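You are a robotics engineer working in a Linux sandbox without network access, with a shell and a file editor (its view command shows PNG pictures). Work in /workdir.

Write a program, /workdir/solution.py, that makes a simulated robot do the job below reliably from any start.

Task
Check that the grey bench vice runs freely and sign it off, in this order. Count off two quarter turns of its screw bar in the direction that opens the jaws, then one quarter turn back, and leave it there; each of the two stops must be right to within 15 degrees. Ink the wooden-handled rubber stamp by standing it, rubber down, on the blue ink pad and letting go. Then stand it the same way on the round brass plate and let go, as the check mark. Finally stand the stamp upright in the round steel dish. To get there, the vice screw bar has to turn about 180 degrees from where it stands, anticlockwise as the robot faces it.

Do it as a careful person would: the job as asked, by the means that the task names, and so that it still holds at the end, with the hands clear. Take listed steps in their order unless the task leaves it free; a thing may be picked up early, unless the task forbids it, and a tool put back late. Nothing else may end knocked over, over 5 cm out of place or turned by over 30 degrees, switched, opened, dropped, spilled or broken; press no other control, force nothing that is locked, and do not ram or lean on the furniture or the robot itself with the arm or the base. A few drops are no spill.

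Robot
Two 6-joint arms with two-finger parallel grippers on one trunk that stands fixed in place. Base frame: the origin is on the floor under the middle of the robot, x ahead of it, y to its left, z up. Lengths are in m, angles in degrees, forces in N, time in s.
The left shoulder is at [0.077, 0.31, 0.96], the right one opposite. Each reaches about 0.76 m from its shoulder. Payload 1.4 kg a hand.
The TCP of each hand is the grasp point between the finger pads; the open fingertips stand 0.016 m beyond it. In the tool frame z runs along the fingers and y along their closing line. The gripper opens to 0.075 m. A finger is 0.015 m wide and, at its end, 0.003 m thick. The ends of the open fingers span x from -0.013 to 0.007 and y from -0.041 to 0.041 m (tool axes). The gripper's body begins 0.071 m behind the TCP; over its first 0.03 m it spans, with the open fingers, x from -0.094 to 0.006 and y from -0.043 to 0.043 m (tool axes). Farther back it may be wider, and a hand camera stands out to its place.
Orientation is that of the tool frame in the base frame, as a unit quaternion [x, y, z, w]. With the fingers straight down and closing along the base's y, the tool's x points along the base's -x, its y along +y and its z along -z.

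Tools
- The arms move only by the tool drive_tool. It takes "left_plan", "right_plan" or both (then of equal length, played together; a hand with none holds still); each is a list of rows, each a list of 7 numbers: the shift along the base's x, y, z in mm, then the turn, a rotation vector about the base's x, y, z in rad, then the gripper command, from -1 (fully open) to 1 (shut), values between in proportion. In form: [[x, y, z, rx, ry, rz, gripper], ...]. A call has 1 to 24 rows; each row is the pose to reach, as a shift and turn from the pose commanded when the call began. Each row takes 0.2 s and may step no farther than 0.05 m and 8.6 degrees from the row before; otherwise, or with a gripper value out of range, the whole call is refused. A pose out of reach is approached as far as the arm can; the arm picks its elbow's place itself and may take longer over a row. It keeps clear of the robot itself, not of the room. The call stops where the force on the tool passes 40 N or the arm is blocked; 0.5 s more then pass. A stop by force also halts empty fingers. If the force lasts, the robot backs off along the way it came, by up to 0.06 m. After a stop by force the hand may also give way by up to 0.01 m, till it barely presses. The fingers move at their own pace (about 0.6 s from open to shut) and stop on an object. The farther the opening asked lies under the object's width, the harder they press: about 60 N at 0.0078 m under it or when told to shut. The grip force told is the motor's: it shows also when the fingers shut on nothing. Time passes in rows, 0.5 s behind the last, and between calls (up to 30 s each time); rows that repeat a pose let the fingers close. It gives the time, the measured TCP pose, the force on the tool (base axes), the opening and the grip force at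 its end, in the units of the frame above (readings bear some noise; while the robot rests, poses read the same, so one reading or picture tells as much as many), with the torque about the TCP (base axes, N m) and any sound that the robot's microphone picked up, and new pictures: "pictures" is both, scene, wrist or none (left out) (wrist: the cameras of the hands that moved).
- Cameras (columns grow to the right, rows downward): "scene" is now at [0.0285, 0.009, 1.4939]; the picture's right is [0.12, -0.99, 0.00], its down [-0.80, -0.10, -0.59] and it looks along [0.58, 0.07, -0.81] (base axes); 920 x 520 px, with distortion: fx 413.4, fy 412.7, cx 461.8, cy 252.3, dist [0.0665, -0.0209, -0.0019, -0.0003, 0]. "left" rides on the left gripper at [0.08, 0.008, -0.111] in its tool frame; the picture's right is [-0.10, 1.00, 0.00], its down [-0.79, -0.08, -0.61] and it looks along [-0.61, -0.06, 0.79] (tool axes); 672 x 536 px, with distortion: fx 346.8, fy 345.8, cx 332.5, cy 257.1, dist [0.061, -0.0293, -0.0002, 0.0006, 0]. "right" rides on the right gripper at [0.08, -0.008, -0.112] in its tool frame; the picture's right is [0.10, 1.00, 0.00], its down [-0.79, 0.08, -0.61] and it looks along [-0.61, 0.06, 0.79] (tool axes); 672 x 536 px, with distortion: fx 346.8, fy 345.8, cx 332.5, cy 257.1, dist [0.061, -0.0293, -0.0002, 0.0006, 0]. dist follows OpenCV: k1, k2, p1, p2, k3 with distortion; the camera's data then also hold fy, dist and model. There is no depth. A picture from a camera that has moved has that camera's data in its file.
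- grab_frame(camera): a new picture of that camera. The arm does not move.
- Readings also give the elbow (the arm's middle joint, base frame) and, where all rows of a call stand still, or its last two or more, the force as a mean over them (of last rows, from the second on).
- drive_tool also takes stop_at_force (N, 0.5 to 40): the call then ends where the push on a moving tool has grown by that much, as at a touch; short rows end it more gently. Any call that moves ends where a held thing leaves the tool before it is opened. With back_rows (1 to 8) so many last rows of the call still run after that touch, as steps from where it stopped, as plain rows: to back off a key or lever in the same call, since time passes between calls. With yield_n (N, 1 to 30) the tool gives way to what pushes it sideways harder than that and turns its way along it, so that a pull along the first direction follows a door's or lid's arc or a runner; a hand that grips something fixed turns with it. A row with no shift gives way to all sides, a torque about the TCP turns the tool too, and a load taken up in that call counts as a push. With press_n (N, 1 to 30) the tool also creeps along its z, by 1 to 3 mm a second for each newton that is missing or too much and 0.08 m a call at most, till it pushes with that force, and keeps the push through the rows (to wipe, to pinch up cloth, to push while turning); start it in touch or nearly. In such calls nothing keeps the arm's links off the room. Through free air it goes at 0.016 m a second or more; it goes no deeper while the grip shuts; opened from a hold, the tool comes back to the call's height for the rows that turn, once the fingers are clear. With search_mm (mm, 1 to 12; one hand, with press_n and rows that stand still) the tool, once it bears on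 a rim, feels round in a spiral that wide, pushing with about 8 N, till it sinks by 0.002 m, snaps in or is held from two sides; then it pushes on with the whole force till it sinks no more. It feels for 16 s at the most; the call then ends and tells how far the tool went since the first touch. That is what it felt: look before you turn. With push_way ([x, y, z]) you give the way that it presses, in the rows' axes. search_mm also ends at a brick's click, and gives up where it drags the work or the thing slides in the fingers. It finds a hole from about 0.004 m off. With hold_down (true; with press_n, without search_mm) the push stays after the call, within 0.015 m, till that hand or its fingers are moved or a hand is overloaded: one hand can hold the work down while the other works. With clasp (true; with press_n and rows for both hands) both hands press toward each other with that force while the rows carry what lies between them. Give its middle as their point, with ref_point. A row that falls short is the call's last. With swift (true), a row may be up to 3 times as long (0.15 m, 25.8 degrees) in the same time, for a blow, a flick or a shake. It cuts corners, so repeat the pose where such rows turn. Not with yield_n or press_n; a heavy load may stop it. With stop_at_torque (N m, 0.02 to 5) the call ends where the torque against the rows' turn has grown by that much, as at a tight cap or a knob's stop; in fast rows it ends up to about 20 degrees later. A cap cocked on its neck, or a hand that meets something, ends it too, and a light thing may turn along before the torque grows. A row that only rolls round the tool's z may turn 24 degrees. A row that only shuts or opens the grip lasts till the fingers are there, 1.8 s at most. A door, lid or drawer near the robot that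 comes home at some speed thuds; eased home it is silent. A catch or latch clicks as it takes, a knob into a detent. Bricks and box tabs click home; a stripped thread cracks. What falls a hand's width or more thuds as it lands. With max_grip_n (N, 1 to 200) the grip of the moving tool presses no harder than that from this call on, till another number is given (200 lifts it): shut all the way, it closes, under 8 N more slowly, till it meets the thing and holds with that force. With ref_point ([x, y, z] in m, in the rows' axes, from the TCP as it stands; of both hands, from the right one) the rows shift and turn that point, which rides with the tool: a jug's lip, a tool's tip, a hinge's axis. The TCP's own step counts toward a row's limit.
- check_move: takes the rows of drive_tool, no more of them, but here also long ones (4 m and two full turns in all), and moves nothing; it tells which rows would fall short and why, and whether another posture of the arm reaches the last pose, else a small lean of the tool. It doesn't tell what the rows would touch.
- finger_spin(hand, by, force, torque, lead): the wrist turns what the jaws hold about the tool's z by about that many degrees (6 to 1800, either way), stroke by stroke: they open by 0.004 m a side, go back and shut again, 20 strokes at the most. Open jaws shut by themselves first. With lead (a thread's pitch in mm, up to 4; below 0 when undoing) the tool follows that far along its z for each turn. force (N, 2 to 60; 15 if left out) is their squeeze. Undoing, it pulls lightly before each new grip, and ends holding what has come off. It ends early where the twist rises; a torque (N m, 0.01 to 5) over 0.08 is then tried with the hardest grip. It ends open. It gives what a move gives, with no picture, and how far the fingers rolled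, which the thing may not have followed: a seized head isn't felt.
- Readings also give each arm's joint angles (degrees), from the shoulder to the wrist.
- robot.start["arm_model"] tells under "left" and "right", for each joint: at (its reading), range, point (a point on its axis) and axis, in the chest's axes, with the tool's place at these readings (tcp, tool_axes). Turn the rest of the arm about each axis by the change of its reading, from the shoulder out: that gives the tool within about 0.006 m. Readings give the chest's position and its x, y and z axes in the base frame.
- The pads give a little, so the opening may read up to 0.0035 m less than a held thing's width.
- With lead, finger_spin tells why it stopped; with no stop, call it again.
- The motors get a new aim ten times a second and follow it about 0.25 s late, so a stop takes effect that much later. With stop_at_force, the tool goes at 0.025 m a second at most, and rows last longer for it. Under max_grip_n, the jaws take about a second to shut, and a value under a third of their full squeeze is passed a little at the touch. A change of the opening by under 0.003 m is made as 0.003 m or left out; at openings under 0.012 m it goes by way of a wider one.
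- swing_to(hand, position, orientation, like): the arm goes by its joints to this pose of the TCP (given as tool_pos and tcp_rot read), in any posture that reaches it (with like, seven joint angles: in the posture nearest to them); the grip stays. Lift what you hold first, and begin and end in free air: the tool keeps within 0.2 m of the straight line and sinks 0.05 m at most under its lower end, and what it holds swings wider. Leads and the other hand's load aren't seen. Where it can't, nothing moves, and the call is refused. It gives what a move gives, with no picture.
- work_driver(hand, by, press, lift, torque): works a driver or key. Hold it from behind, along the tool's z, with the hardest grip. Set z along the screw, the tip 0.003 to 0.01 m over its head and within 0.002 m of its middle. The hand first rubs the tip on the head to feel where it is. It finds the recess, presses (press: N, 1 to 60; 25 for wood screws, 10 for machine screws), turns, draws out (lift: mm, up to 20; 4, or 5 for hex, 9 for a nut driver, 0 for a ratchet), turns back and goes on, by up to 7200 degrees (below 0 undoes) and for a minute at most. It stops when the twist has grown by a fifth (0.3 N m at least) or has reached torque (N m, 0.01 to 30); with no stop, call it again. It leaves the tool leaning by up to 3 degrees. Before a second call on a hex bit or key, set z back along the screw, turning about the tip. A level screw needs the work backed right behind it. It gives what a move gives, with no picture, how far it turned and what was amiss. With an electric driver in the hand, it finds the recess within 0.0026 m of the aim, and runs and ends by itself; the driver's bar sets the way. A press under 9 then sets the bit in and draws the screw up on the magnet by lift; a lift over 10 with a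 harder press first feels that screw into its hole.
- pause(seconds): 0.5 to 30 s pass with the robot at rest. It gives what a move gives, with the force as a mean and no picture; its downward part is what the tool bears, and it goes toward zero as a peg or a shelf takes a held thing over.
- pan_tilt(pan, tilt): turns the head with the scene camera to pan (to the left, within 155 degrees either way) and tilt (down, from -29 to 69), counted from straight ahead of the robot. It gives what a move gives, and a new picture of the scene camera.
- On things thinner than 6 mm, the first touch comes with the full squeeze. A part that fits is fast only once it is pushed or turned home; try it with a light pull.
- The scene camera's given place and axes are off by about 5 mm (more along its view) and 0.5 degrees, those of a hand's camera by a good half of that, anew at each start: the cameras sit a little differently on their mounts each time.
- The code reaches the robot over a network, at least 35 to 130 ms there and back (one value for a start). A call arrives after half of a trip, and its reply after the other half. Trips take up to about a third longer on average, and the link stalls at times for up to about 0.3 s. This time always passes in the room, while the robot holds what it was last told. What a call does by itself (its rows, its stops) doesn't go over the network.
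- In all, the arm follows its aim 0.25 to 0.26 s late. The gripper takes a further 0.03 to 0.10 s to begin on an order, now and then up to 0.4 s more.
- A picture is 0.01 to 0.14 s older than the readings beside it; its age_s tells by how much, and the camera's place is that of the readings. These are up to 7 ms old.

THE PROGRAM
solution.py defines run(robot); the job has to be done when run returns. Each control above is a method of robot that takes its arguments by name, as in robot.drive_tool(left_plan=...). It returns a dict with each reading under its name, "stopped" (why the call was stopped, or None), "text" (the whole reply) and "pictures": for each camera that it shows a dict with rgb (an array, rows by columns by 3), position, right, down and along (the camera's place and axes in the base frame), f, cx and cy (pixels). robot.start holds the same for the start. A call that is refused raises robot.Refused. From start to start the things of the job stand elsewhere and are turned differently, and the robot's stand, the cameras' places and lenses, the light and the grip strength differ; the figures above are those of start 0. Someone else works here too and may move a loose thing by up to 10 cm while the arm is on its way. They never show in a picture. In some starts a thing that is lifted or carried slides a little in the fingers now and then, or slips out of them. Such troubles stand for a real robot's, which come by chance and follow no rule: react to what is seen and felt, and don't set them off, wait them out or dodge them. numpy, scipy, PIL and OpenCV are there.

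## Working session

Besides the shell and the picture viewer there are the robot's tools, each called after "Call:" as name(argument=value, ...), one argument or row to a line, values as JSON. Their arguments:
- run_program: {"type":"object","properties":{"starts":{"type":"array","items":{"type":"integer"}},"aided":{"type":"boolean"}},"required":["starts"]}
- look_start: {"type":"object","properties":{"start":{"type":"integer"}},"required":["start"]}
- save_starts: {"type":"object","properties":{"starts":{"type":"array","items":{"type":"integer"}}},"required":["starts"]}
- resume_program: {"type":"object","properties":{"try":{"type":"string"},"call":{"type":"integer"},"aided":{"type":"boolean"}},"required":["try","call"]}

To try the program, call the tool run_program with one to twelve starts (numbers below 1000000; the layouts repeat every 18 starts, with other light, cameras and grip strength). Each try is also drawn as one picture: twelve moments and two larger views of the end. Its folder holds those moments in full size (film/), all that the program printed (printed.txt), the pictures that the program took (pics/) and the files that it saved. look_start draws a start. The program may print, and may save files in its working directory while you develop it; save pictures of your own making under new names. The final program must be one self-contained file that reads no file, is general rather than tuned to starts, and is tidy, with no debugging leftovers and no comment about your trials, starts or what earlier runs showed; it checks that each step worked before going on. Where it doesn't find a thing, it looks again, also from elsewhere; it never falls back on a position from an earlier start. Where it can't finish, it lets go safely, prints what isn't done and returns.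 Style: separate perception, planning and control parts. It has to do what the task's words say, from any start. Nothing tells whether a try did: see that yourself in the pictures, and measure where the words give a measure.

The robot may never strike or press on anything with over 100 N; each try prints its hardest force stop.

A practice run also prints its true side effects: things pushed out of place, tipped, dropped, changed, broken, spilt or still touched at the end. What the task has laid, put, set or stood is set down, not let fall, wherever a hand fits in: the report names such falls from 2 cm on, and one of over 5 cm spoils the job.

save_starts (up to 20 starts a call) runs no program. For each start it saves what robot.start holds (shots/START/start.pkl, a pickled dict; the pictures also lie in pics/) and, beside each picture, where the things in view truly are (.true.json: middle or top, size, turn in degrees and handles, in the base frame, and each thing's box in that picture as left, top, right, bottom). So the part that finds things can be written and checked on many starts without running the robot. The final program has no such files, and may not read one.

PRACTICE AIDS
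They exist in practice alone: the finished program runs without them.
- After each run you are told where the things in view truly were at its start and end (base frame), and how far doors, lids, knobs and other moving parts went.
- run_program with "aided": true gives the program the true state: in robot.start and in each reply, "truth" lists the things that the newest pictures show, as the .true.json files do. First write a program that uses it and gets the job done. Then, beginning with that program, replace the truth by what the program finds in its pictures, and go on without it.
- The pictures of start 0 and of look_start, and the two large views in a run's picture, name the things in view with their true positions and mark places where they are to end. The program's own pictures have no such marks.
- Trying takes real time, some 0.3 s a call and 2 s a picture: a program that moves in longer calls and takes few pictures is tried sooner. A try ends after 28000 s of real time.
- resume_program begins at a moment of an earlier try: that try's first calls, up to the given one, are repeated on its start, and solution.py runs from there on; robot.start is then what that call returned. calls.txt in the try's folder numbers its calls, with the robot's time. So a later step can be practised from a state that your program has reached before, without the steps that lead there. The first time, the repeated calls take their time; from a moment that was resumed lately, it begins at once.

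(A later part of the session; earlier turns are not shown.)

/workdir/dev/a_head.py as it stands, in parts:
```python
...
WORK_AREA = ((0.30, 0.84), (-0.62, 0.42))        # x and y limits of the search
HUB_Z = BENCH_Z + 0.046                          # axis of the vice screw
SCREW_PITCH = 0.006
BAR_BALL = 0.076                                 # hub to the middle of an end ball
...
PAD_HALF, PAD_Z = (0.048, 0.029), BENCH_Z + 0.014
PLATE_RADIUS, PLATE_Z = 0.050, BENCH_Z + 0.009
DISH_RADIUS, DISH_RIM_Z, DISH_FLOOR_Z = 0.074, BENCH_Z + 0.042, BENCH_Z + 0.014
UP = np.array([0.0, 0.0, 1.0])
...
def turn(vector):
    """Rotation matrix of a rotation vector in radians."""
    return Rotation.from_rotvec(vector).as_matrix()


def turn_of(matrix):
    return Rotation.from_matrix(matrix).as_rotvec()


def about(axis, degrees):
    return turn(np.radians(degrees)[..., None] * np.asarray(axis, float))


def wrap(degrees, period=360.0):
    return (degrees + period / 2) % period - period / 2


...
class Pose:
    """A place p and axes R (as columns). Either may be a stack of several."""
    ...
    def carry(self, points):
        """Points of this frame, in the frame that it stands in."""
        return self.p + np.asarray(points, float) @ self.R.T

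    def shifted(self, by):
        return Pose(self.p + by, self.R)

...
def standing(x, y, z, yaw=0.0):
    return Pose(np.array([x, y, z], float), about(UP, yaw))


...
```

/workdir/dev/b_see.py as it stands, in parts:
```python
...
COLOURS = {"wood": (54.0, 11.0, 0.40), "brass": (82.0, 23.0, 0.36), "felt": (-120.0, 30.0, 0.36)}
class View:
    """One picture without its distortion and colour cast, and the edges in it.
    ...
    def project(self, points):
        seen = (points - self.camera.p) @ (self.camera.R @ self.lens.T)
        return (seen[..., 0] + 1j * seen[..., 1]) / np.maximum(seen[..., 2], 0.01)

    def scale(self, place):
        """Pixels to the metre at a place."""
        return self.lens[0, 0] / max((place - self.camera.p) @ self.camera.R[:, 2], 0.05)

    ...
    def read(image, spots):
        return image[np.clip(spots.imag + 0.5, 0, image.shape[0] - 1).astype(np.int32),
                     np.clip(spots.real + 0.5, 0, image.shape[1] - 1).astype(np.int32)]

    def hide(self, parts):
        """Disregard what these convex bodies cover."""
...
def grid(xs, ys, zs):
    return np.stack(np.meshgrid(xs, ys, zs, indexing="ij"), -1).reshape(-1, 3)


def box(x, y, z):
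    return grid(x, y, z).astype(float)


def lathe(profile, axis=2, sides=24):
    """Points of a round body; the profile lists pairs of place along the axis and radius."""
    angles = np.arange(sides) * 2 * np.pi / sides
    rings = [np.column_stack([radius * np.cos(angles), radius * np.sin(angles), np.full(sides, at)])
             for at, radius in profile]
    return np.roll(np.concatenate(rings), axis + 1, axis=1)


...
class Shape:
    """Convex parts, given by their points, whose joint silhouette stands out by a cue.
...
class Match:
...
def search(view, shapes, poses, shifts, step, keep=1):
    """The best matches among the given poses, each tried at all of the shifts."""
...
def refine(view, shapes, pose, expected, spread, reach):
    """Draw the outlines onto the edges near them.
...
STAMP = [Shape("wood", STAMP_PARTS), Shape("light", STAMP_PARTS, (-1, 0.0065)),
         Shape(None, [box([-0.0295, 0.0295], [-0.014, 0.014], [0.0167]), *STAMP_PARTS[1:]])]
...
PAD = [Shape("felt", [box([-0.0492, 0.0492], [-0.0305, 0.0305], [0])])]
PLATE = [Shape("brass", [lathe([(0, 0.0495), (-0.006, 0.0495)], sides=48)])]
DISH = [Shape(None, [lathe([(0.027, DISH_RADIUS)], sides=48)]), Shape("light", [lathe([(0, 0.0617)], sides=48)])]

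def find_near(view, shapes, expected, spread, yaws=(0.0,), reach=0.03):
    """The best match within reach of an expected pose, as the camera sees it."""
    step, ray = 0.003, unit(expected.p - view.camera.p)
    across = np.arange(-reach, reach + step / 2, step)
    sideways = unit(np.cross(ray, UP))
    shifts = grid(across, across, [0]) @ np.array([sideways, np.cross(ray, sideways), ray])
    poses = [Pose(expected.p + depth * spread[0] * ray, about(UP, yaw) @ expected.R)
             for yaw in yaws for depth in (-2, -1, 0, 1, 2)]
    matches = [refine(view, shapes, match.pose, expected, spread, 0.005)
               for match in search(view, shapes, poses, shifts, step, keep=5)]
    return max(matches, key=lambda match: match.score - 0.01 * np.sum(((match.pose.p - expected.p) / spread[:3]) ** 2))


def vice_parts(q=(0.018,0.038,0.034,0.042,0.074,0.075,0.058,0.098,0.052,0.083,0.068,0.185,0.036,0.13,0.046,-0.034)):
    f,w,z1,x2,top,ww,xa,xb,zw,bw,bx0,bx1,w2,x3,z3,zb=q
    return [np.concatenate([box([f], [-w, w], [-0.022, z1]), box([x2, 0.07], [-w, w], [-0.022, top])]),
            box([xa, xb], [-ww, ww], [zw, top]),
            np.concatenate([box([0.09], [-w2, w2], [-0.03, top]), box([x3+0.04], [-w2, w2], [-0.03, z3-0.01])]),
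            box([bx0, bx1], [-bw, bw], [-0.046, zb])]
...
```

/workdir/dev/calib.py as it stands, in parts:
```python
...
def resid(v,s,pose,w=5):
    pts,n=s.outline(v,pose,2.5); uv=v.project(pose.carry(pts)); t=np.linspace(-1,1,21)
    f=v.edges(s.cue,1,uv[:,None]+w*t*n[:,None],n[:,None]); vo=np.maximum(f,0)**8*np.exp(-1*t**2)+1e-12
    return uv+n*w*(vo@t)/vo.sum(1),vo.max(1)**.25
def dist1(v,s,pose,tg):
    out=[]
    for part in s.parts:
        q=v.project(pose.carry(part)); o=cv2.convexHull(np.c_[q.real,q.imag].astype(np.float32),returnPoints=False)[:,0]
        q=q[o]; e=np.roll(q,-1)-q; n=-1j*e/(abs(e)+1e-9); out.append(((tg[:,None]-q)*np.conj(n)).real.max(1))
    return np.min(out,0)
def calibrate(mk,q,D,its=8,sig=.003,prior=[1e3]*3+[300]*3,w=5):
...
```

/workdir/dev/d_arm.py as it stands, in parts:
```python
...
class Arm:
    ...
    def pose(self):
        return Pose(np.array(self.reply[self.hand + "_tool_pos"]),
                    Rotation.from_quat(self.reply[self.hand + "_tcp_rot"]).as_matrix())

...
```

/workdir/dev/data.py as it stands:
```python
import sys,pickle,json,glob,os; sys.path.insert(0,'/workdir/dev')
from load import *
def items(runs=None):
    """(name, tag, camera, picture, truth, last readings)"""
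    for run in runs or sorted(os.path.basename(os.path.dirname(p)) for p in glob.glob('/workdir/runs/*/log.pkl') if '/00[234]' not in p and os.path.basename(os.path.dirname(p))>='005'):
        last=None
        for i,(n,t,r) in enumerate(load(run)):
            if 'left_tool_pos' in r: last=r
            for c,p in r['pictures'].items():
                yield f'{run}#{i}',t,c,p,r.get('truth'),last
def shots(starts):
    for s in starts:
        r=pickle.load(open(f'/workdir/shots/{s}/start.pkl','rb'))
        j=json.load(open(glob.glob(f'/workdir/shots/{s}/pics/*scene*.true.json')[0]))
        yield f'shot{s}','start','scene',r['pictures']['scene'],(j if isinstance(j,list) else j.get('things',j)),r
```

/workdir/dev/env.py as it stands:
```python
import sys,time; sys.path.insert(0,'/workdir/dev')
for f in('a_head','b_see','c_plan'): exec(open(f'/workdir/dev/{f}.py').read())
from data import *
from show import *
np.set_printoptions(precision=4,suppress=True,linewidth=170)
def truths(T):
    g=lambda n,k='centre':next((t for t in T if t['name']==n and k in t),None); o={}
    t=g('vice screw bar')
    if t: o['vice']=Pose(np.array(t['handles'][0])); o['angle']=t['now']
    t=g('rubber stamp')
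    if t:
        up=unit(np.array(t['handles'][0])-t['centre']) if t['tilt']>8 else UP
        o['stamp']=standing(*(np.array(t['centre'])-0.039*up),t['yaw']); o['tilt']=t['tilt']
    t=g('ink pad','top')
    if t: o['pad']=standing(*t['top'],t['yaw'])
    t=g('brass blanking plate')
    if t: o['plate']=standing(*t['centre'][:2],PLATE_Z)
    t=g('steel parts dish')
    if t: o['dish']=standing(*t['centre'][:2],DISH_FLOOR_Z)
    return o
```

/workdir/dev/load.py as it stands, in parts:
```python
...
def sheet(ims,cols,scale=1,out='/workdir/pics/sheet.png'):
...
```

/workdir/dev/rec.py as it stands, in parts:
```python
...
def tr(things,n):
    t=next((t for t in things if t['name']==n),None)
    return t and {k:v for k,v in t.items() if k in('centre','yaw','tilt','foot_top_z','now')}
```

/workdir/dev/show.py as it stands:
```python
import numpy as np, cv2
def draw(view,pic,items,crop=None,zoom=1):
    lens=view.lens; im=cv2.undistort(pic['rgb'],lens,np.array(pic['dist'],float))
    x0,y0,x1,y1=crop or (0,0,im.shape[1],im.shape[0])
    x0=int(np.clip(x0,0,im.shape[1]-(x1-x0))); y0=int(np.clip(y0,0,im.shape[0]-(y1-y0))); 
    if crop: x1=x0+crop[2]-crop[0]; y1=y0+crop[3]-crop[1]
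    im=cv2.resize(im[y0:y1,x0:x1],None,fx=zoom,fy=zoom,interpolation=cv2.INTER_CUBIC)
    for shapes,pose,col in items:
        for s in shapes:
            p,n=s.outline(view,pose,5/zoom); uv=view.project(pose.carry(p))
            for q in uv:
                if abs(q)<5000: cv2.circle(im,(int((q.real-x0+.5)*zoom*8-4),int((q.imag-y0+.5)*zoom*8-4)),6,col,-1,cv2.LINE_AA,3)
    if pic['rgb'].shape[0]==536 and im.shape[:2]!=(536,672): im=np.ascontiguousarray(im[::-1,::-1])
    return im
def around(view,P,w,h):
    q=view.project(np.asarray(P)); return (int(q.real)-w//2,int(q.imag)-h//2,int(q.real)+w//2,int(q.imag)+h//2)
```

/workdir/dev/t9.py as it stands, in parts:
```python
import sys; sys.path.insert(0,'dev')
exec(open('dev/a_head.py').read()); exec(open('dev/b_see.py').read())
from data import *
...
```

View /workdir/pics/sheet.png

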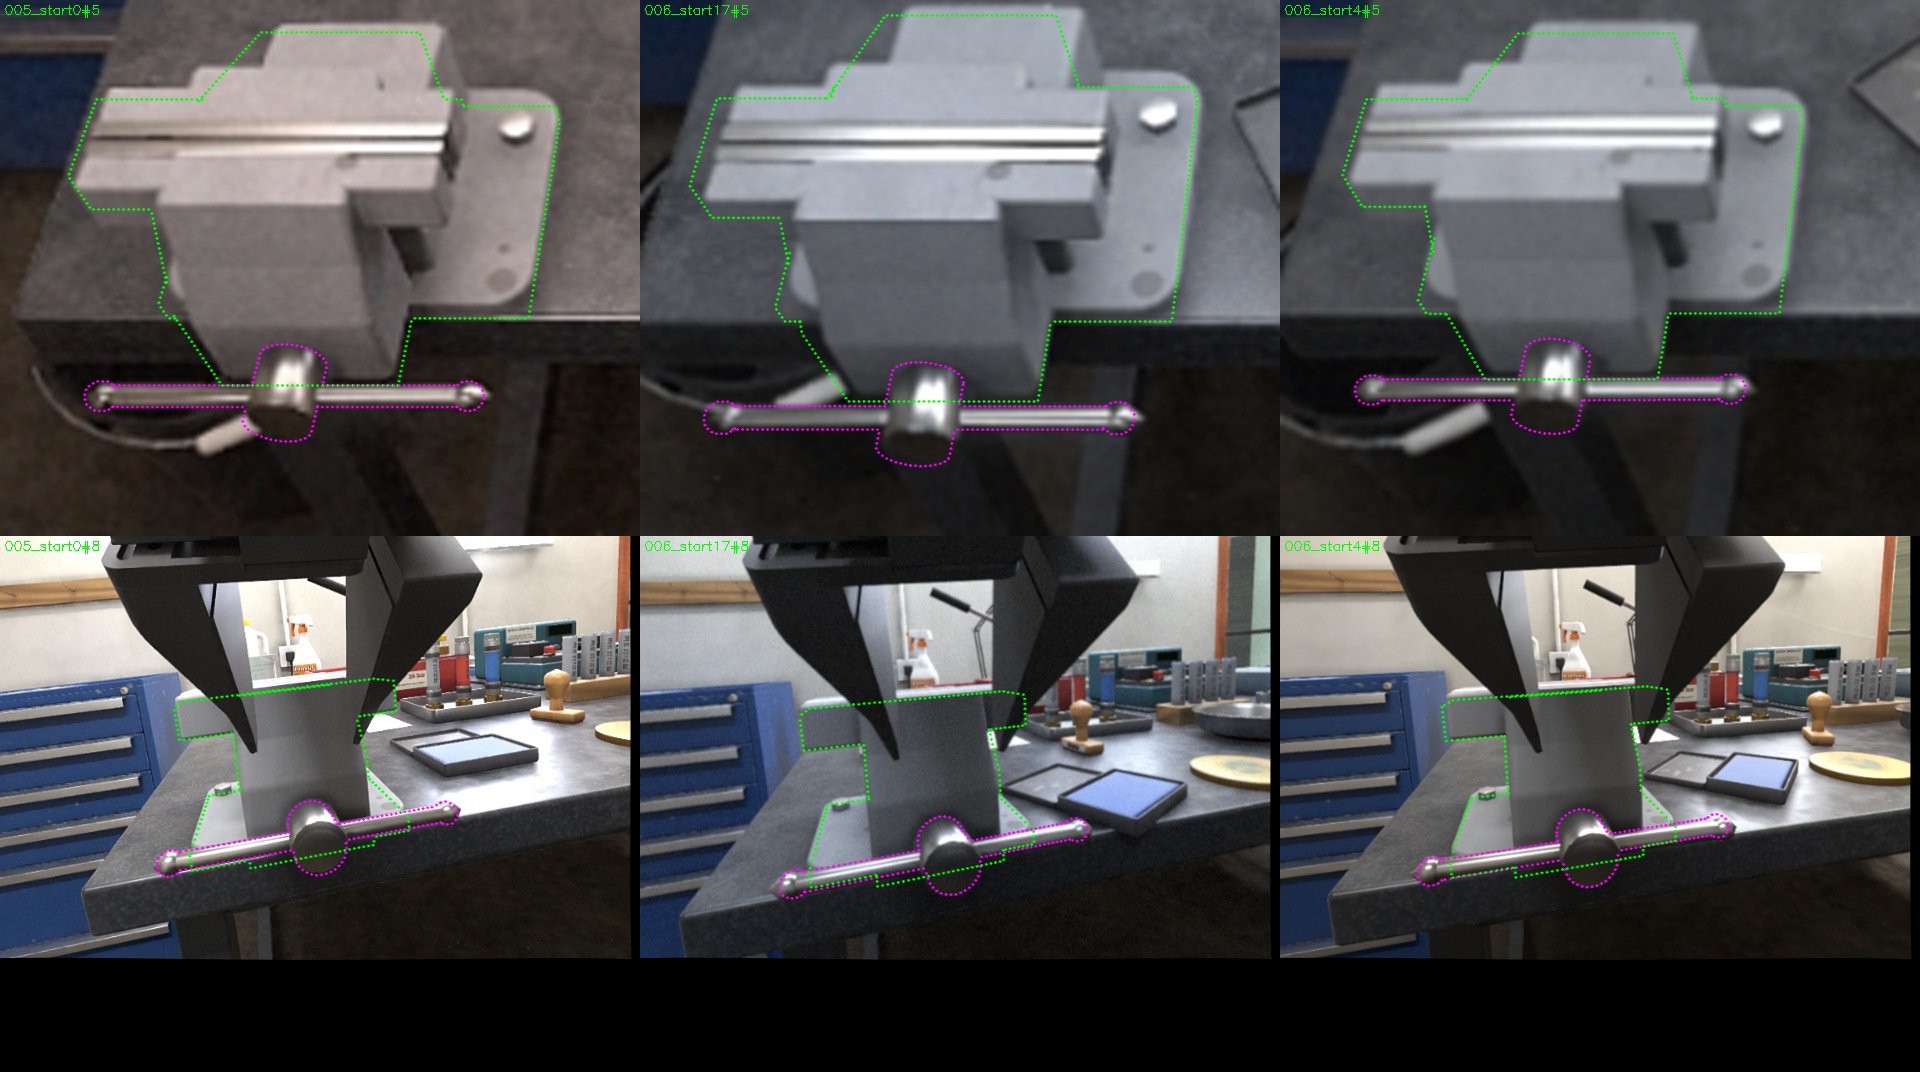

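```bash
cd /workdir && cat > dev/t15.py <<'E'
exec(open('dev/calib.py').read())
def parts(q):
    f,w,z1,x2,top,ww,xa,xb,zw,bw,bx0,bx1,w2,x3,w3,x4,z4,zb,zl,rb,ball,rr,hr,hx,s0,s1=q
    body=[np.concatenate([box([f], [-w, w], [zl, z1]), box([x2, 0.07], [-w, w], [zl, top])]),
            box([xa, xb], [-ww, ww], [zw, top]),
            box([0.09,x3], [-w2, w2], [-0.03, top]), box([0.09,x4], [-w3, w3], [-0.03, z4]),
            np.concatenate([box([bx0+.012, bx1-.012], [-bw, bw], [zb-.008, zb]),box([bx0, bx1], [-bw+.012, bw-.012], [zb-.008, zb])])]
    bar=[lathe([(-0.072, rr), (0.072, rr)], 1, 12), lathe([(hx, hr), (0.017, hr)], 0)] + [
    lathe([(end + rb * np.sin(a), rb * np.cos(a)) for a in np.radians([-80, -50, -20, 20, 50, 80])], 1, 12) for end in (-ball, ball)]
    return body,bar,[box([s0,s1],[-ww+.002,ww-.002],[top])]
def mk(q):
    b,r,s=parts(q); return [Shape(None,b),Shape(None,r),Shape('light',s)]
q=[.019,.038,.034,.044,.076,.073,.058,.1,.054,.083,.075,.19,.043,.11,.033,.175,.04,-.034,-.02,.0062,.076,.0043,.0135,-.013,.072,.088]
D=[]
import itertools
for name,tag,c,p,T,last in itertools.chain(shots([0,1,2,3,6,9,10,11,13,14,15,16]),items()):
    if tag=='start' and c=='scene' and name.startswith('shot') or (tag=='survey' and name.endswith(('#5','#6'))) or tag in('viceview','vicepre'):
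        v=View(p); V=truths(T)['vice']; S=mk(q)
        if c=='scene':
            m=search(v,S,[V],grid(np.arange(-.02,.021,.002),np.arange(-.02,.021,.002),[0]),.002)[0]
            m=refine(v,S,m.pose,m.pose,(.01,.01,.001,.3,.3,.3),.004)
        else: m=find_near(v,S,V,(.007,.007,.007,3,3,3))
        v.fields={}; v.tint=v.grey=None; v.cues={'light':v.cues['light']}
        D.append([v,p,V,m.pose,name+tag,c]); print(name,tag,round(m.score,2),(1000*(m.pose.p-V.p)).round())
pickle.dump([d[3] for d in D],open('/tmp/vp.pkl','wb'))
for k in range(2): q=calibrate(mk,q,D,4,prior=[1e5]*3+[2e4]*3,w=4)
for tg in('start','survey','viceview','vicepre'):
    e=np.array([1000*(d[3].p-d[2].p) for d in D if d[4].endswith(tg)]); print(tg,e.mean(0).round(1),e.std(0).round(1))
ims=[]
for tg in('survey','viceview','vicepre'):
  for d in [d for d in D if d[4].endswith(tg)][1:8:3]:
    ims.append((d[4],draw(d[0],d[1],[(mk(q),d[3],(0,255,0))],*((around(d[0],d[2].p+[.06,0,0],160,134),4) if d[5]=='scene' else ((0,0,640,430),1)))))
sheet(ims,3,1)
E
python3 dev/t15.py | tail -32
```

```text
shot15 start 0.6 [-6. -2. -0.]
shot16 start 0.6 [ 3.  1. -0.]
005_start0#5 survey 0.6 [-1.  3. -0.]
005_start0#8 viceview 0.42 [ 1. -4.  6.]
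005_start0#10 vicepre 0.55 [-6. -4. -1.]
005_start5#5 survey 0.62 [ 0. -3. -0.]
005_start5#8 viceview 0.45 [ 5.  0. -5.]
005_start5#10 vicepre 0.52 [ 2.  0. -3.]
006_start12#5 survey 0.62 [-4.  0. -0.]
006_start12#8 viceview 0.35 [ 1. -1. -9.]
006_start12#10 vicepre 0.56 [-2.  7. -4.]
006_start17#5 survey 0.59 [-9.  3. -0.]
006_start17#8 viceview 0.4 [-2. -2.  2.]
006_start17#10 vicepre 0.52 [-5.  2.  5.]
006_start2#5 survey 0.6 [ 7.  2. -0.]
006_start2#8 viceview 0.38 [ 3. -7. 15.]
006_start2#10 vicepre 0.48 [ -1. -12.  -6.]
006_start4#5 survey 0.62 [-1. 10. -0.]
006_start4#8 viceview 0.4 [-0. -1.  3.]
006_start4#10 vicepre 0.55 [ 6. -3. -6.]
006_start7#5 survey 0.6 [-8.  5. -0.]
006_start7#8 viceview 0.48 [ 4.  6. -3.]
006_start7#10 vicepre 0.57 [12. -1. -5.]
006_start8#5 survey 0.63 [-2. -2. -0.]
006_start8#8 viceview 0.36 [ 1. -9.  9.]
006_start8#10 vicepre 0.44 [-8. -4.  2.]
0.95 [ 12.3  35.7  30.7  31.3  79.1  73.   58.2  97.3  52.7  83.   67.3 194.   40.7 107.1  37.3 182.4  32.  -27.1 -12.1   5.4  77.4   3.6  13.8 -13.2  67.8  85.7]
0.91 [  9.3  35.   26.1  29.3  80.8  73.3  58.4  95.6  53.6  82.9  63.  191.1  39.5 104.1  37.7 181.5  33.  -23.1  -8.5   5.   78.7   3.4  14.  -13.1  66.5  84.6]
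start [ 3.1 -0.7 -4.8] [5.2 2.9 6.2]
survey [-0.5  0.  -1.7] [3.4 4.4 7. ]
viceview [ 4.7 -3.4  0.4] [3.7 4.8 7.7]
vicepre [ 2.6 -3.2 -5.6] [7.6 5.8 4.9]
```

View /workdir/pics/sheet.png

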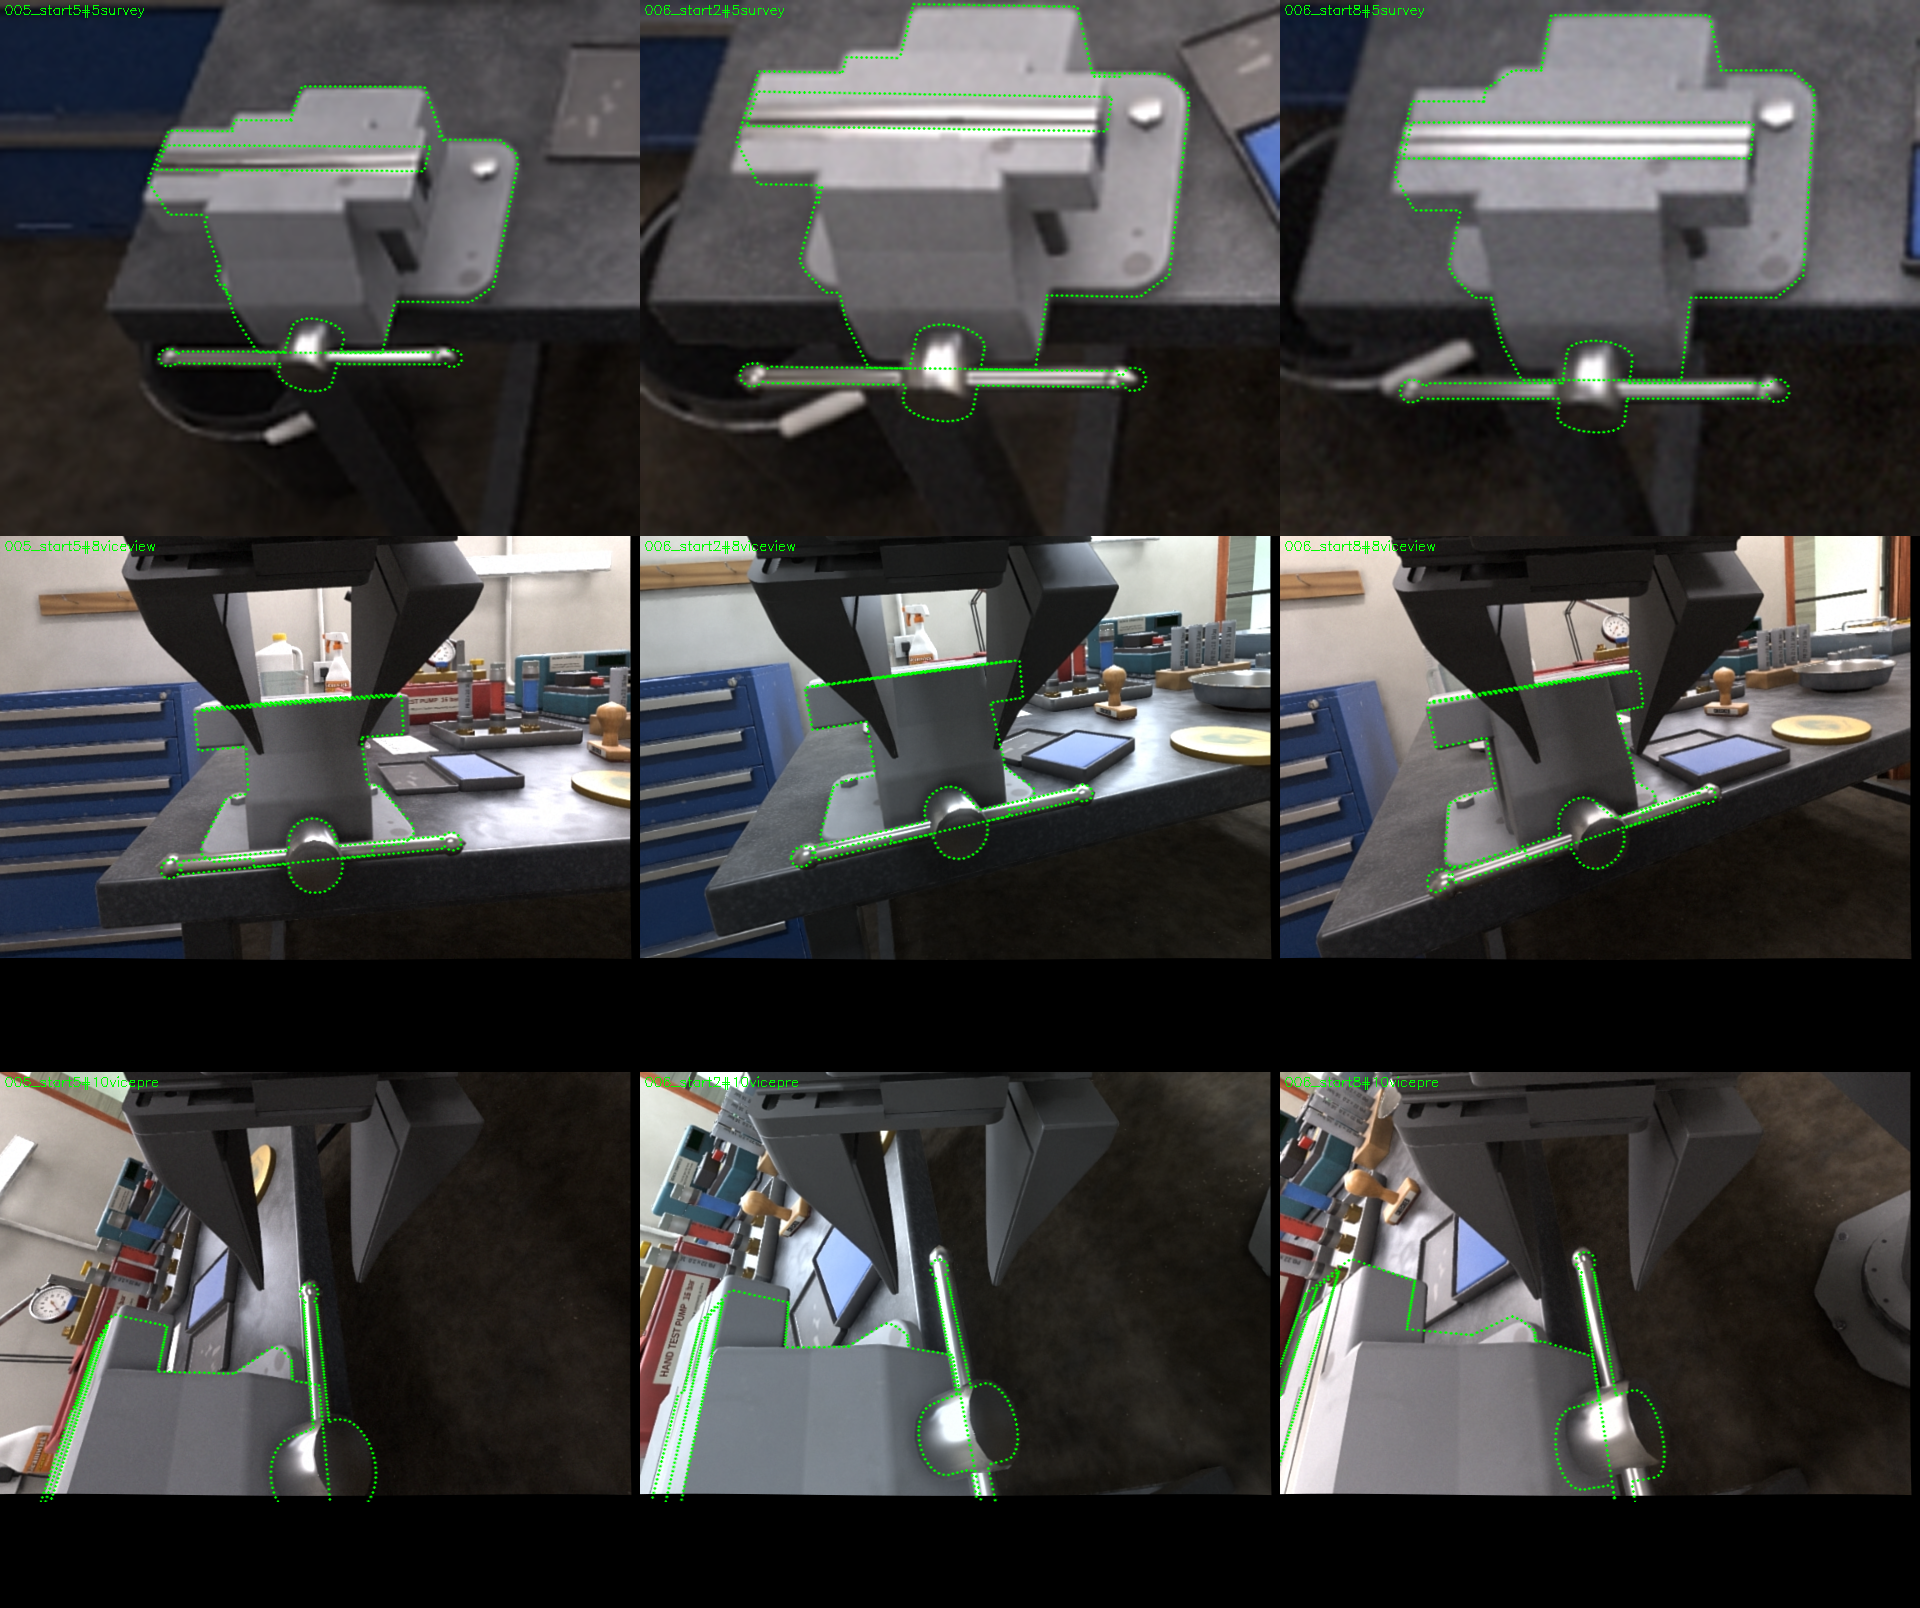

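```bash
cd /workdir && cat > dev/t15.py <<'E'
exec(open('dev/calib.py').read())
def parts(q):
    w,z1,x2,top,ww,xa,xb,zw,bw,bx0,bx1,w2,x3,w3,x4,z4,zb,rb,ball,rr,hr,hx,s0,s1=q; f=.018; zl=-.02
    body=[np.concatenate([box([f], [-w, w], [zl, z1]), box([x2, 0.07], [-w, w], [zl, top])]),
            box([xa, xb], [-ww, ww], [zw, top]),
            box([0.09,x3], [-w2, w2], [-0.03, top]), box([0.09,x4], [-w3, w3], [-0.03, z4]),
            np.concatenate([box([bx0+.012, bx1-.012], [-bw, bw], [-.046, zb]),box([bx0, bx1], [-bw+.012, bw-.012], [-.046, zb])])]
    bar=[lathe([(-0.072, rr), (0.072, rr)], 1, 12), lathe([(hx, hr), (0.018, hr)], 0)] + [
    lathe([(end + rb * np.sin(a), rb * np.cos(a)) for a in np.radians([-80, -50, -20, 20, 50, 80])], 1, 12) for end in (-ball, ball)]
    return body,bar,[box([s0,s1],[-ww+.002,ww-.002],[top])]
class Body(Shape):
    def outline(s,v,p,step):
        P,n=Shape.outline(s,v,p,step); k=~((P[:,2]<-.015)&(P[:,0]<.03)); return P[k],n[k]
def mk(q):
    b,r,s=parts(q); return [Body(None,b),Shape(None,r),Shape(None,[box([q[2]],[-q[0],q[0]],[q[3]-.0001,q[3]])])]
q=np.array([.037,.034,.040,.077,.073,.062,.1,.054,.083,.072,.193,.042,.11,.036,.182,.036,-.034,.0062,.076,.0045,.0138,-.013,.072,.088])
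D=[]
import itertools
for name,tag,c,p,T,last in itertools.chain(shots([0,1,2,3,6,9,10,11,13,14,15,16]),items()):
    if tag=='start' and c=='scene' and name.startswith('shot') or (tag=='survey' and name.endswith(('#5','#6'))) or tag in('viceview','vicepre'):
        v=View(p); V=truths(T)['vice']; S=mk(q)
        if c=='scene':
            m=search(v,S,[V],grid(np.arange(-.02,.021,.002),np.arange(-.02,.021,.002),[0]),.002)[0]
            m=refine(v,S,m.pose,m.pose,(.01,.01,.001,.3,.3,.3),.004)
        else: m=find_near(v,S,V,(.007,.007,.007,3,3,3),(-4,0,4))
        v.fields={}; v.tint=v.grey=None; v.cues={'light':v.cues['light']}
        D.append([v,p,V,m.pose,name+tag,c])
q0=q.copy()
for it in range(10):
    H=np.eye(len(q))/.0007**2; g=(q-q0)/.0007**2*0.3; tot=0; sol=[]
    for d in D:
        v,pose=d[0],d[3]; S=mk(q); R=[resid(v,s,pose,3 if d[5]=='scene' else 6) for s in S]
        dist=lambda S,pose:np.concatenate([dist1(v,s,pose,tg) for s,(tg,_) in zip(S,R)])
        r=dist(S,pose); wt=np.concatenate([x for _,x in R])/(1+(r/1.5)**2)*.3
        J=np.array([(dist(mk(q+1e-4*e),pose)-r)/1e-4 for e in np.eye(len(q))])
        P=np.array([(dist(S,Pose(pose.p+1e-4*e[:3],turn(1e-3*e[3:])@pose.R))-r)/(1e-4 if i<3 else 1e-3) for i,e in enumerate(np.eye(6))])
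        pr=np.array([.004]*3+[.008 if d[5]=='scene' else .04]*3)**-2.; e=np.r_[pose.p-d[2].p,turn_of(pose.R)]
        A=(P*wt)@P.T+np.diag(pr); B=(P*wt)@J.T; a=(P*wt)@r+pr*e
        H+=(J*wt)@J.T-B.T@np.linalg.solve(A,B); g+=(J*wt)@r-B.T@np.linalg.solve(A,a); sol.append((A,B,a)); tot+=np.sum(wt*r*r)/wt.sum()
    dq=-np.linalg.solve(H,g); q=q+dq
    for d,(A,B,a) in zip(D,sol):
        x=-np.linalg.solve(A,a+B@dq); d[3]=Pose(d[3].p+x[:3],turn(x[3:])@d[3].R)
    if it%3==0: print(round(np.sqrt(tot/len(D)),2),(q*1000).round(1))
for tg in('start','survey','viceview','vicepre'):
    e=np.array([np.r_[1000*(d[3].p-d[2].p),np.degrees(turn_of(d[3].R))] for d in D if d[4].endswith(tg)]); print(tg,e.mean(0).round(1),e.std(0).round(1))
    if tg[0]=='v': print(e.round(1))
ims=[]
for tg in('survey','viceview','vicepre'):
  for d in [d for d in D if d[4].endswith(tg)][1:8:3]:
    ims.append((d[4],draw(d[0],d[1],[(mk(q),d[3],(0,255,0))],*((around(d[0],d[2].p+[.06,0,0],160,107),4) if d[5]=='scene' else ((0,0,640,430),1)))))
sheet(ims,3,1)
E
python3 dev/t15.py | tail -32
```

```text
0.96 [ 36.7  34.   39.8  77.6  73.3  62.2 100.4  54.1  83.1  73.1 193.8  41.4 110.3  35.9 180.8  34.2 -32.2   5.9  76.3   4.1  13.6 -13.   72.   88. ]
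0.83 [ 36.1  33.5  39.5  78.5  74.1  63.  100.4  52.9  83.   74.8 193.8  39.5 110.9  35.8 180.3  32.8 -29.2   5.4  76.8   3.4  13.5 -12.8  72.   88. ]
0.8 [ 35.8  33.3  39.3  78.8  74.5  63.6 100.   51.5  83.   76.1 193.1  38.7 111.1  35.7 180.4  33.  -27.3   5.2  77.1   2.9  13.5 -12.5  72.   88. ]
0.78 [ 35.7  33.1  39.3  78.9  74.7  63.8 100.   50.9  83.   77.4 192.6  39.1 111.2  35.3 180.4  33.4 -25.9   5.   77.    2.7  13.6 -12.2  72.   88. ]
start [ 1.4  0.4 -0.7  0.2  0.3 -0. ] [4.  2.8 3.6 0.1 0.2 0.1]
survey [-0.3  2.3 -1.1  0.2  0.4 -0. ] [3.1 3.2 2.  0.1 0.1 0.1]
viceview [-2.4 -2.5  4.4 -1.3  3.2 -0.1] [2.2 4.8 6.9 1.9 1.  1.4]
[[ -4.   -4.1   8.7  -3.4   3.5   1.1]
 [  0.4   0.1  -2.7  -0.    4.    0.1]
 [ -3.5  -0.5  -5.8  -0.7   4.2  -2. ]
 [ -4.5  -1.3   3.2   0.2   3.2  -1.3]
 [ -0.2  -7.   16.1  -3.1   1.3   0. ]
 [ -6.   -0.4   6.4   1.    3.8  -1.6]
 [ -0.7   5.1  -1.4  -0.4   3.7   0.7]
 [ -0.8 -11.9  10.6  -4.4   2.    2.3]]
vicepre [  1.2 -10.7   2.   -1.7   0.4   0.1] [5.6 5.6 2.6 2.4 2.4 2.1]
[[ -1.  -12.8   3.4  -3.3  -0.4  -0.2]
 [ -5.4 -12.    4.8  -0.5   4.7  -4.3]
 [  4.6 -21.2   4.7  -1.2  -2.8   0.8]
 [  7.9  -5.7  -0.6   0.2  -0.3   1.6]
 [ -7.2 -12.4   1.2  -4.5  -1.5   2.7]
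 [  7.5 -11.    2.2   0.6  -0.6   0.6]
 [  5.9  -0.5   3.6   1.2   0.8   1.3]
 [ -2.9 -10.2  -3.3  -5.6   3.7  -1.8]]
```

View /workdir/pics/sheet.png

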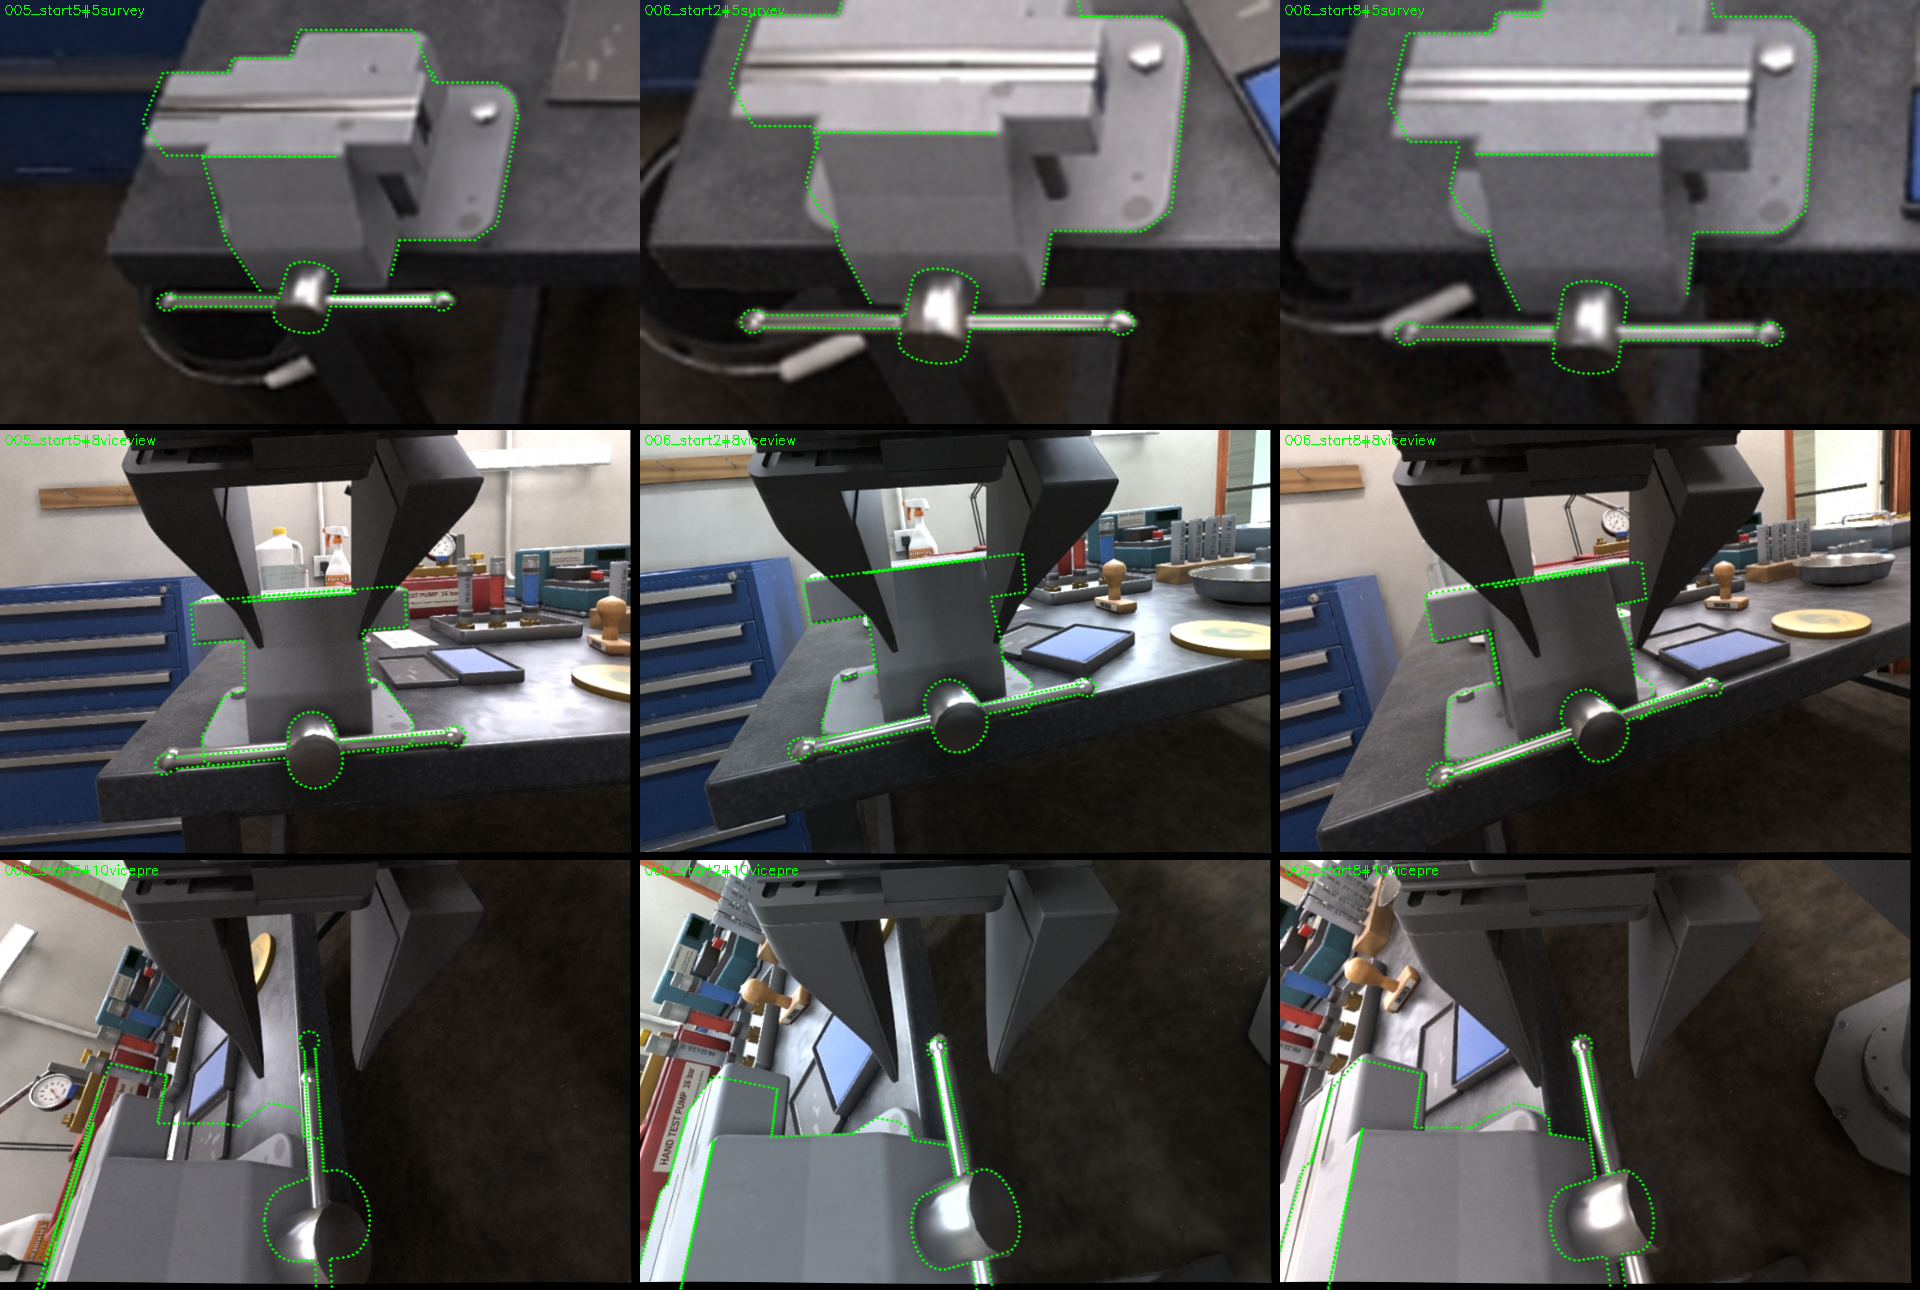

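```bash
cd /workdir && python3 - <<'E'
s=open('dev/b_see.py').read()
s=s[:s.index('\n\ndef vice_parts')]
s=s.replace('''

def find_near(''','''VICE_PARTS = [
    np.concatenate([box([0.018], [-0.0365, 0.0365], [-0.02, 0.0335]), box([0.0395, 0.07], [-0.0365, 0.0365], [-0.02, 0.078])]),
    box([0.0625, 0.1005], [-0.0735, 0.0735], [0.0535, 0.078]),
    box([0.09, 0.111], [-0.04, 0.04], [-0.02, 0.078]), box([0.09, 0.1805], [-0.036, 0.036], [-0.02, 0.033]),
    np.concatenate([box([0.086, 0.182], [-0.083, 0.083], [-0.046, -0.031]), box([0.074, 0.194], [-0.071, 0.071], [-0.046, -0.031])])]
BAR_PARTS = [lathe([(-0.072, 0.004), (0.072, 0.004)], 1, 12), lathe([(-0.013, 0.0135), (0.018, 0.0135)], 0)] + [
    lathe([(end + 0.0058 * np.sin(a), 0.0058 * np.cos(a)) for a in np.radians([-80, -50, -20, 20, 50, 80])], 1, 12)
    for end in (-BAR_BALL, BAR_BALL)]
VICE = [Shape(None, VICE_PARTS, (-0.015, 1)), Shape(None, VICE_PARTS, (-1, -0.025)),
        Shape(None, [box([0.0395], [-0.0365, 0.0365], [0.0779, 0.078])])]


def bar_shape(angle):
    """The screw bar in the vice's frame, turned anticlockwise from level."""
    spun = Pose(np.array([-SCREW_PITCH * angle / 360, 0, 0]), about([-1, 0, 0], angle))
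    return [Shape(None, [spun.carry(part) for part in BAR_PARTS])]


def find_near(''')
s+='''

def find_on_bench(view, shapes, poses, step=0.005):
    """The best match anywhere in the work area for a thing that rests in one of these poses."""
    places = grid(*(np.arange(*limits, step) for limits in WORK_AREA), [0])
    if shapes[0].cue in COLOURS:
        heart = poses[0].p + poses[0].R[2] @ np.concatenate(shapes[0].parts).mean(0) * UP
        coloured = cv2.blur(view.cues[shapes[0].cue], (int(0.05 * view.scale(heart + places.mean(0))),) * 2)
        places = places[view.read(coloured, view.project(places + heart)) > 0.1]
    tiles = np.floor(places[:, 0] / 0.18) + 100 * np.floor(places[:, 1] / 0.18)
    matches = [Match(poses[0], 0.0)]
    for tile in np.unique(tiles):
        middle = places[tiles == tile].mean(0)
        matches += search(view, shapes, [pose.shifted(middle) for pose in poses], places[tiles == tile] - middle, step, 2)
    matches = sorted(matches, key=lambda match: -match.score)[:4]
    return max((refine(view, shapes, match.pose, match.pose, ON_BENCH, step) for match in matches),
               key=lambda match: match.score)


ON_BENCH = (0.02, 0.02, 0.0005, 0.3, 0.3, 30.0)


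def bar_angle(view, vice, about_angle):
    """The bar's angle, of the two half a turn apart the one nearer to a given angle."""
    shifts = grid([-0.002, 0, 0.002], [-0.002, 0, 0.002], [0])
    angles = about_angle + np.arange(-90.0, 90.0, 1.5)
    scores = [search(view, bar_shape(angle), [vice], shifts, 0.0025)[0].score for angle in angles]
    return angles[np.argmax(scores)], max(scores), scores
'''
open('dev/b_see.py','w').write(s)
E
cat > dev/t16.py <<'E'
exec(open('dev/env.py').read())
import itertools
E={}; ims=[]
Q=dict(vice=(VICE,[standing(0,0,HUB_Z,y) for y in(-8,0,8)],.008),pad=(PAD,[standing(0,0,PAD_Z,y) for y in range(0,180,12)],.005),plate=(PLATE,[standing(0,0,PLATE_Z)],.005),dish=(DISH,[standing(0,0,DISH_FLOOR_Z)],.005))
k=0
for name,tag,c,p,T,last in items():
    if c!='scene' or tag!='survey': continue
    k+=1
    if k%2!=int(sys.argv[1]): continue
    v=View(p); tr=truths(T); Q['stamp']=(STAMP[:1],[standing(0,0,tr['stamp'].p[2],y) for y in range(0,180,15)],.004); out=name; it=[]
    for n,(S,P,st) in Q.items():
        t0=time.time(); m=find_on_bench(v,S,P,st); dt=time.time()-t0; it.append((S,m.pose,(0,255,0)))
        e=(m.pose.p-tr[n].p)*1000; dy=wrap(m.pose.yaw-tr[n].yaw,180)*(n in('vice','pad','stamp'))
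        v2=View(p); v2.hide([tr[n].carry(box([-.04,.04],[-.04,.04],[0,.08]) if n=='stamp' else box([-.02,.2],[-.1,.1],[-.05,.08]) if n=='vice' else box([-.08,.08],[-.08,.08],[-.01,.03]))]); f=find_on_bench(v2,S,P,st)
        E.setdefault(n,[]).append([e[0],e[1],dy,m.score,f.score,dt])
        if np.hypot(*e[:2])>18 or abs(dy)>8: print(name,n,e.round(),round(dy),round(m.score,2))
    if len(ims)<4: ims.append((name,draw(v,p,it,(200,90,800,350),1.5)))
for k,e in E.items(): print(f'{k:6s}',np.mean(e,0).round(2),np.std(e,0).round(2),np.max(e,0).round(2),np.min(e,0).round(2))
sheet(ims,2,1)
E
export OPENBLAS_NUM_THREADS=1; (python3 dev/t16.py 0 > /tmp/a.txt 2>&1 &  python3 dev/t16.py 1 > /tmp/b.txt 2>&1; wait); cat /tmp/a.txt; echo; cat /tmp/b.txt
```

```text
006_start17#53 pad [ 94. 395.   0.] -27 0.76
006_start7#52 pad [ 95. 415.   0.] 4 0.76
006_start7#105 stamp [-6.  8. -0.] 16 0.7
vice   [ 0.41  2.4  -0.24  0.64  0.48  0.56] [4.38 3.92 0.33 0.02 0.03 0.13] [ 9.01 11.67  0.17  0.66  0.53  0.98] [-5.45 -3.2  -0.95  0.62  0.43  0.47]
pad    [ 6.4  41.32 -1.    0.89  0.67  0.19] [ 28.81 118.03   6.02   0.06   0.11   0.06] [ 94.89 414.69   4.02   0.93   0.76   0.32] [ -8.91  -1.1  -27.28   0.69   0.46   0.11]
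plate  [-2.54  3.98  0.    0.78  0.23  0.09] [4.97 3.59 0.   0.09 0.12 0.03] [ 5.82  9.29 -0.    0.92  0.39  0.16] [-9.51 -0.79 -0.    0.67  0.    0.07]
dish   [-1.95  3.98  0.    0.76  0.43  0.32] [6.24 4.82 0.   0.03 0.02 0.05] [ 8.7  10.56  0.    0.8   0.46  0.48] [-11.18  -2.9    0.     0.71   0.4    0.27]
stamp  [-1.59  2.9   1.56  0.85  0.41  0.39] [5.92 3.55 3.91 0.05 0.02 0.1 ] [10.91  9.42 15.73  0.9   0.44  0.62] [-10.63  -1.69  -4.16   0.7    0.38   0.29]

006_start8#108 stamp [-0.  2. -0.] 9 0.74
vice   [ 1.07  2.48 -0.24  0.64  0.48  0.54] [3.82 4.38 0.38 0.02 0.03 0.09] [ 9.03 11.69  0.18  0.67  0.54  0.81] [-4.52 -3.29 -0.97  0.62  0.43  0.47]
pad    [-3.01  3.14  0.03  0.88  0.66  0.19] [4.01 3.14 1.1  0.07 0.11 0.05] [5.   8.74 1.98 0.93 0.76 0.34] [-8.87 -1.14 -1.61  0.69  0.47  0.1 ]
plate  [-1.86  3.76  0.    0.79  0.26  0.09] [4.42 3.49 0.   0.1  0.13 0.01] [ 6.02  9.23 -0.    0.92  0.43  0.12] [-9.56 -0.63 -0.    0.63  0.    0.07]
dish   [-1.17  3.72  0.    0.76  0.42  0.32] [5.6  4.58 0.   0.04 0.02 0.04] [ 8.67 10.58  0.    0.8   0.45  0.45] [-11.16  -2.84   0.     0.69   0.4    0.28]
stamp  [-0.47  2.95  1.92  0.83  0.41  0.37] [5.87 3.89 3.52 0.08 0.02 0.09] [9.37 9.56 8.93 0.9  0.49 0.67] [-10.47  -5.99  -4.38   0.55   0.37   0.26]
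```

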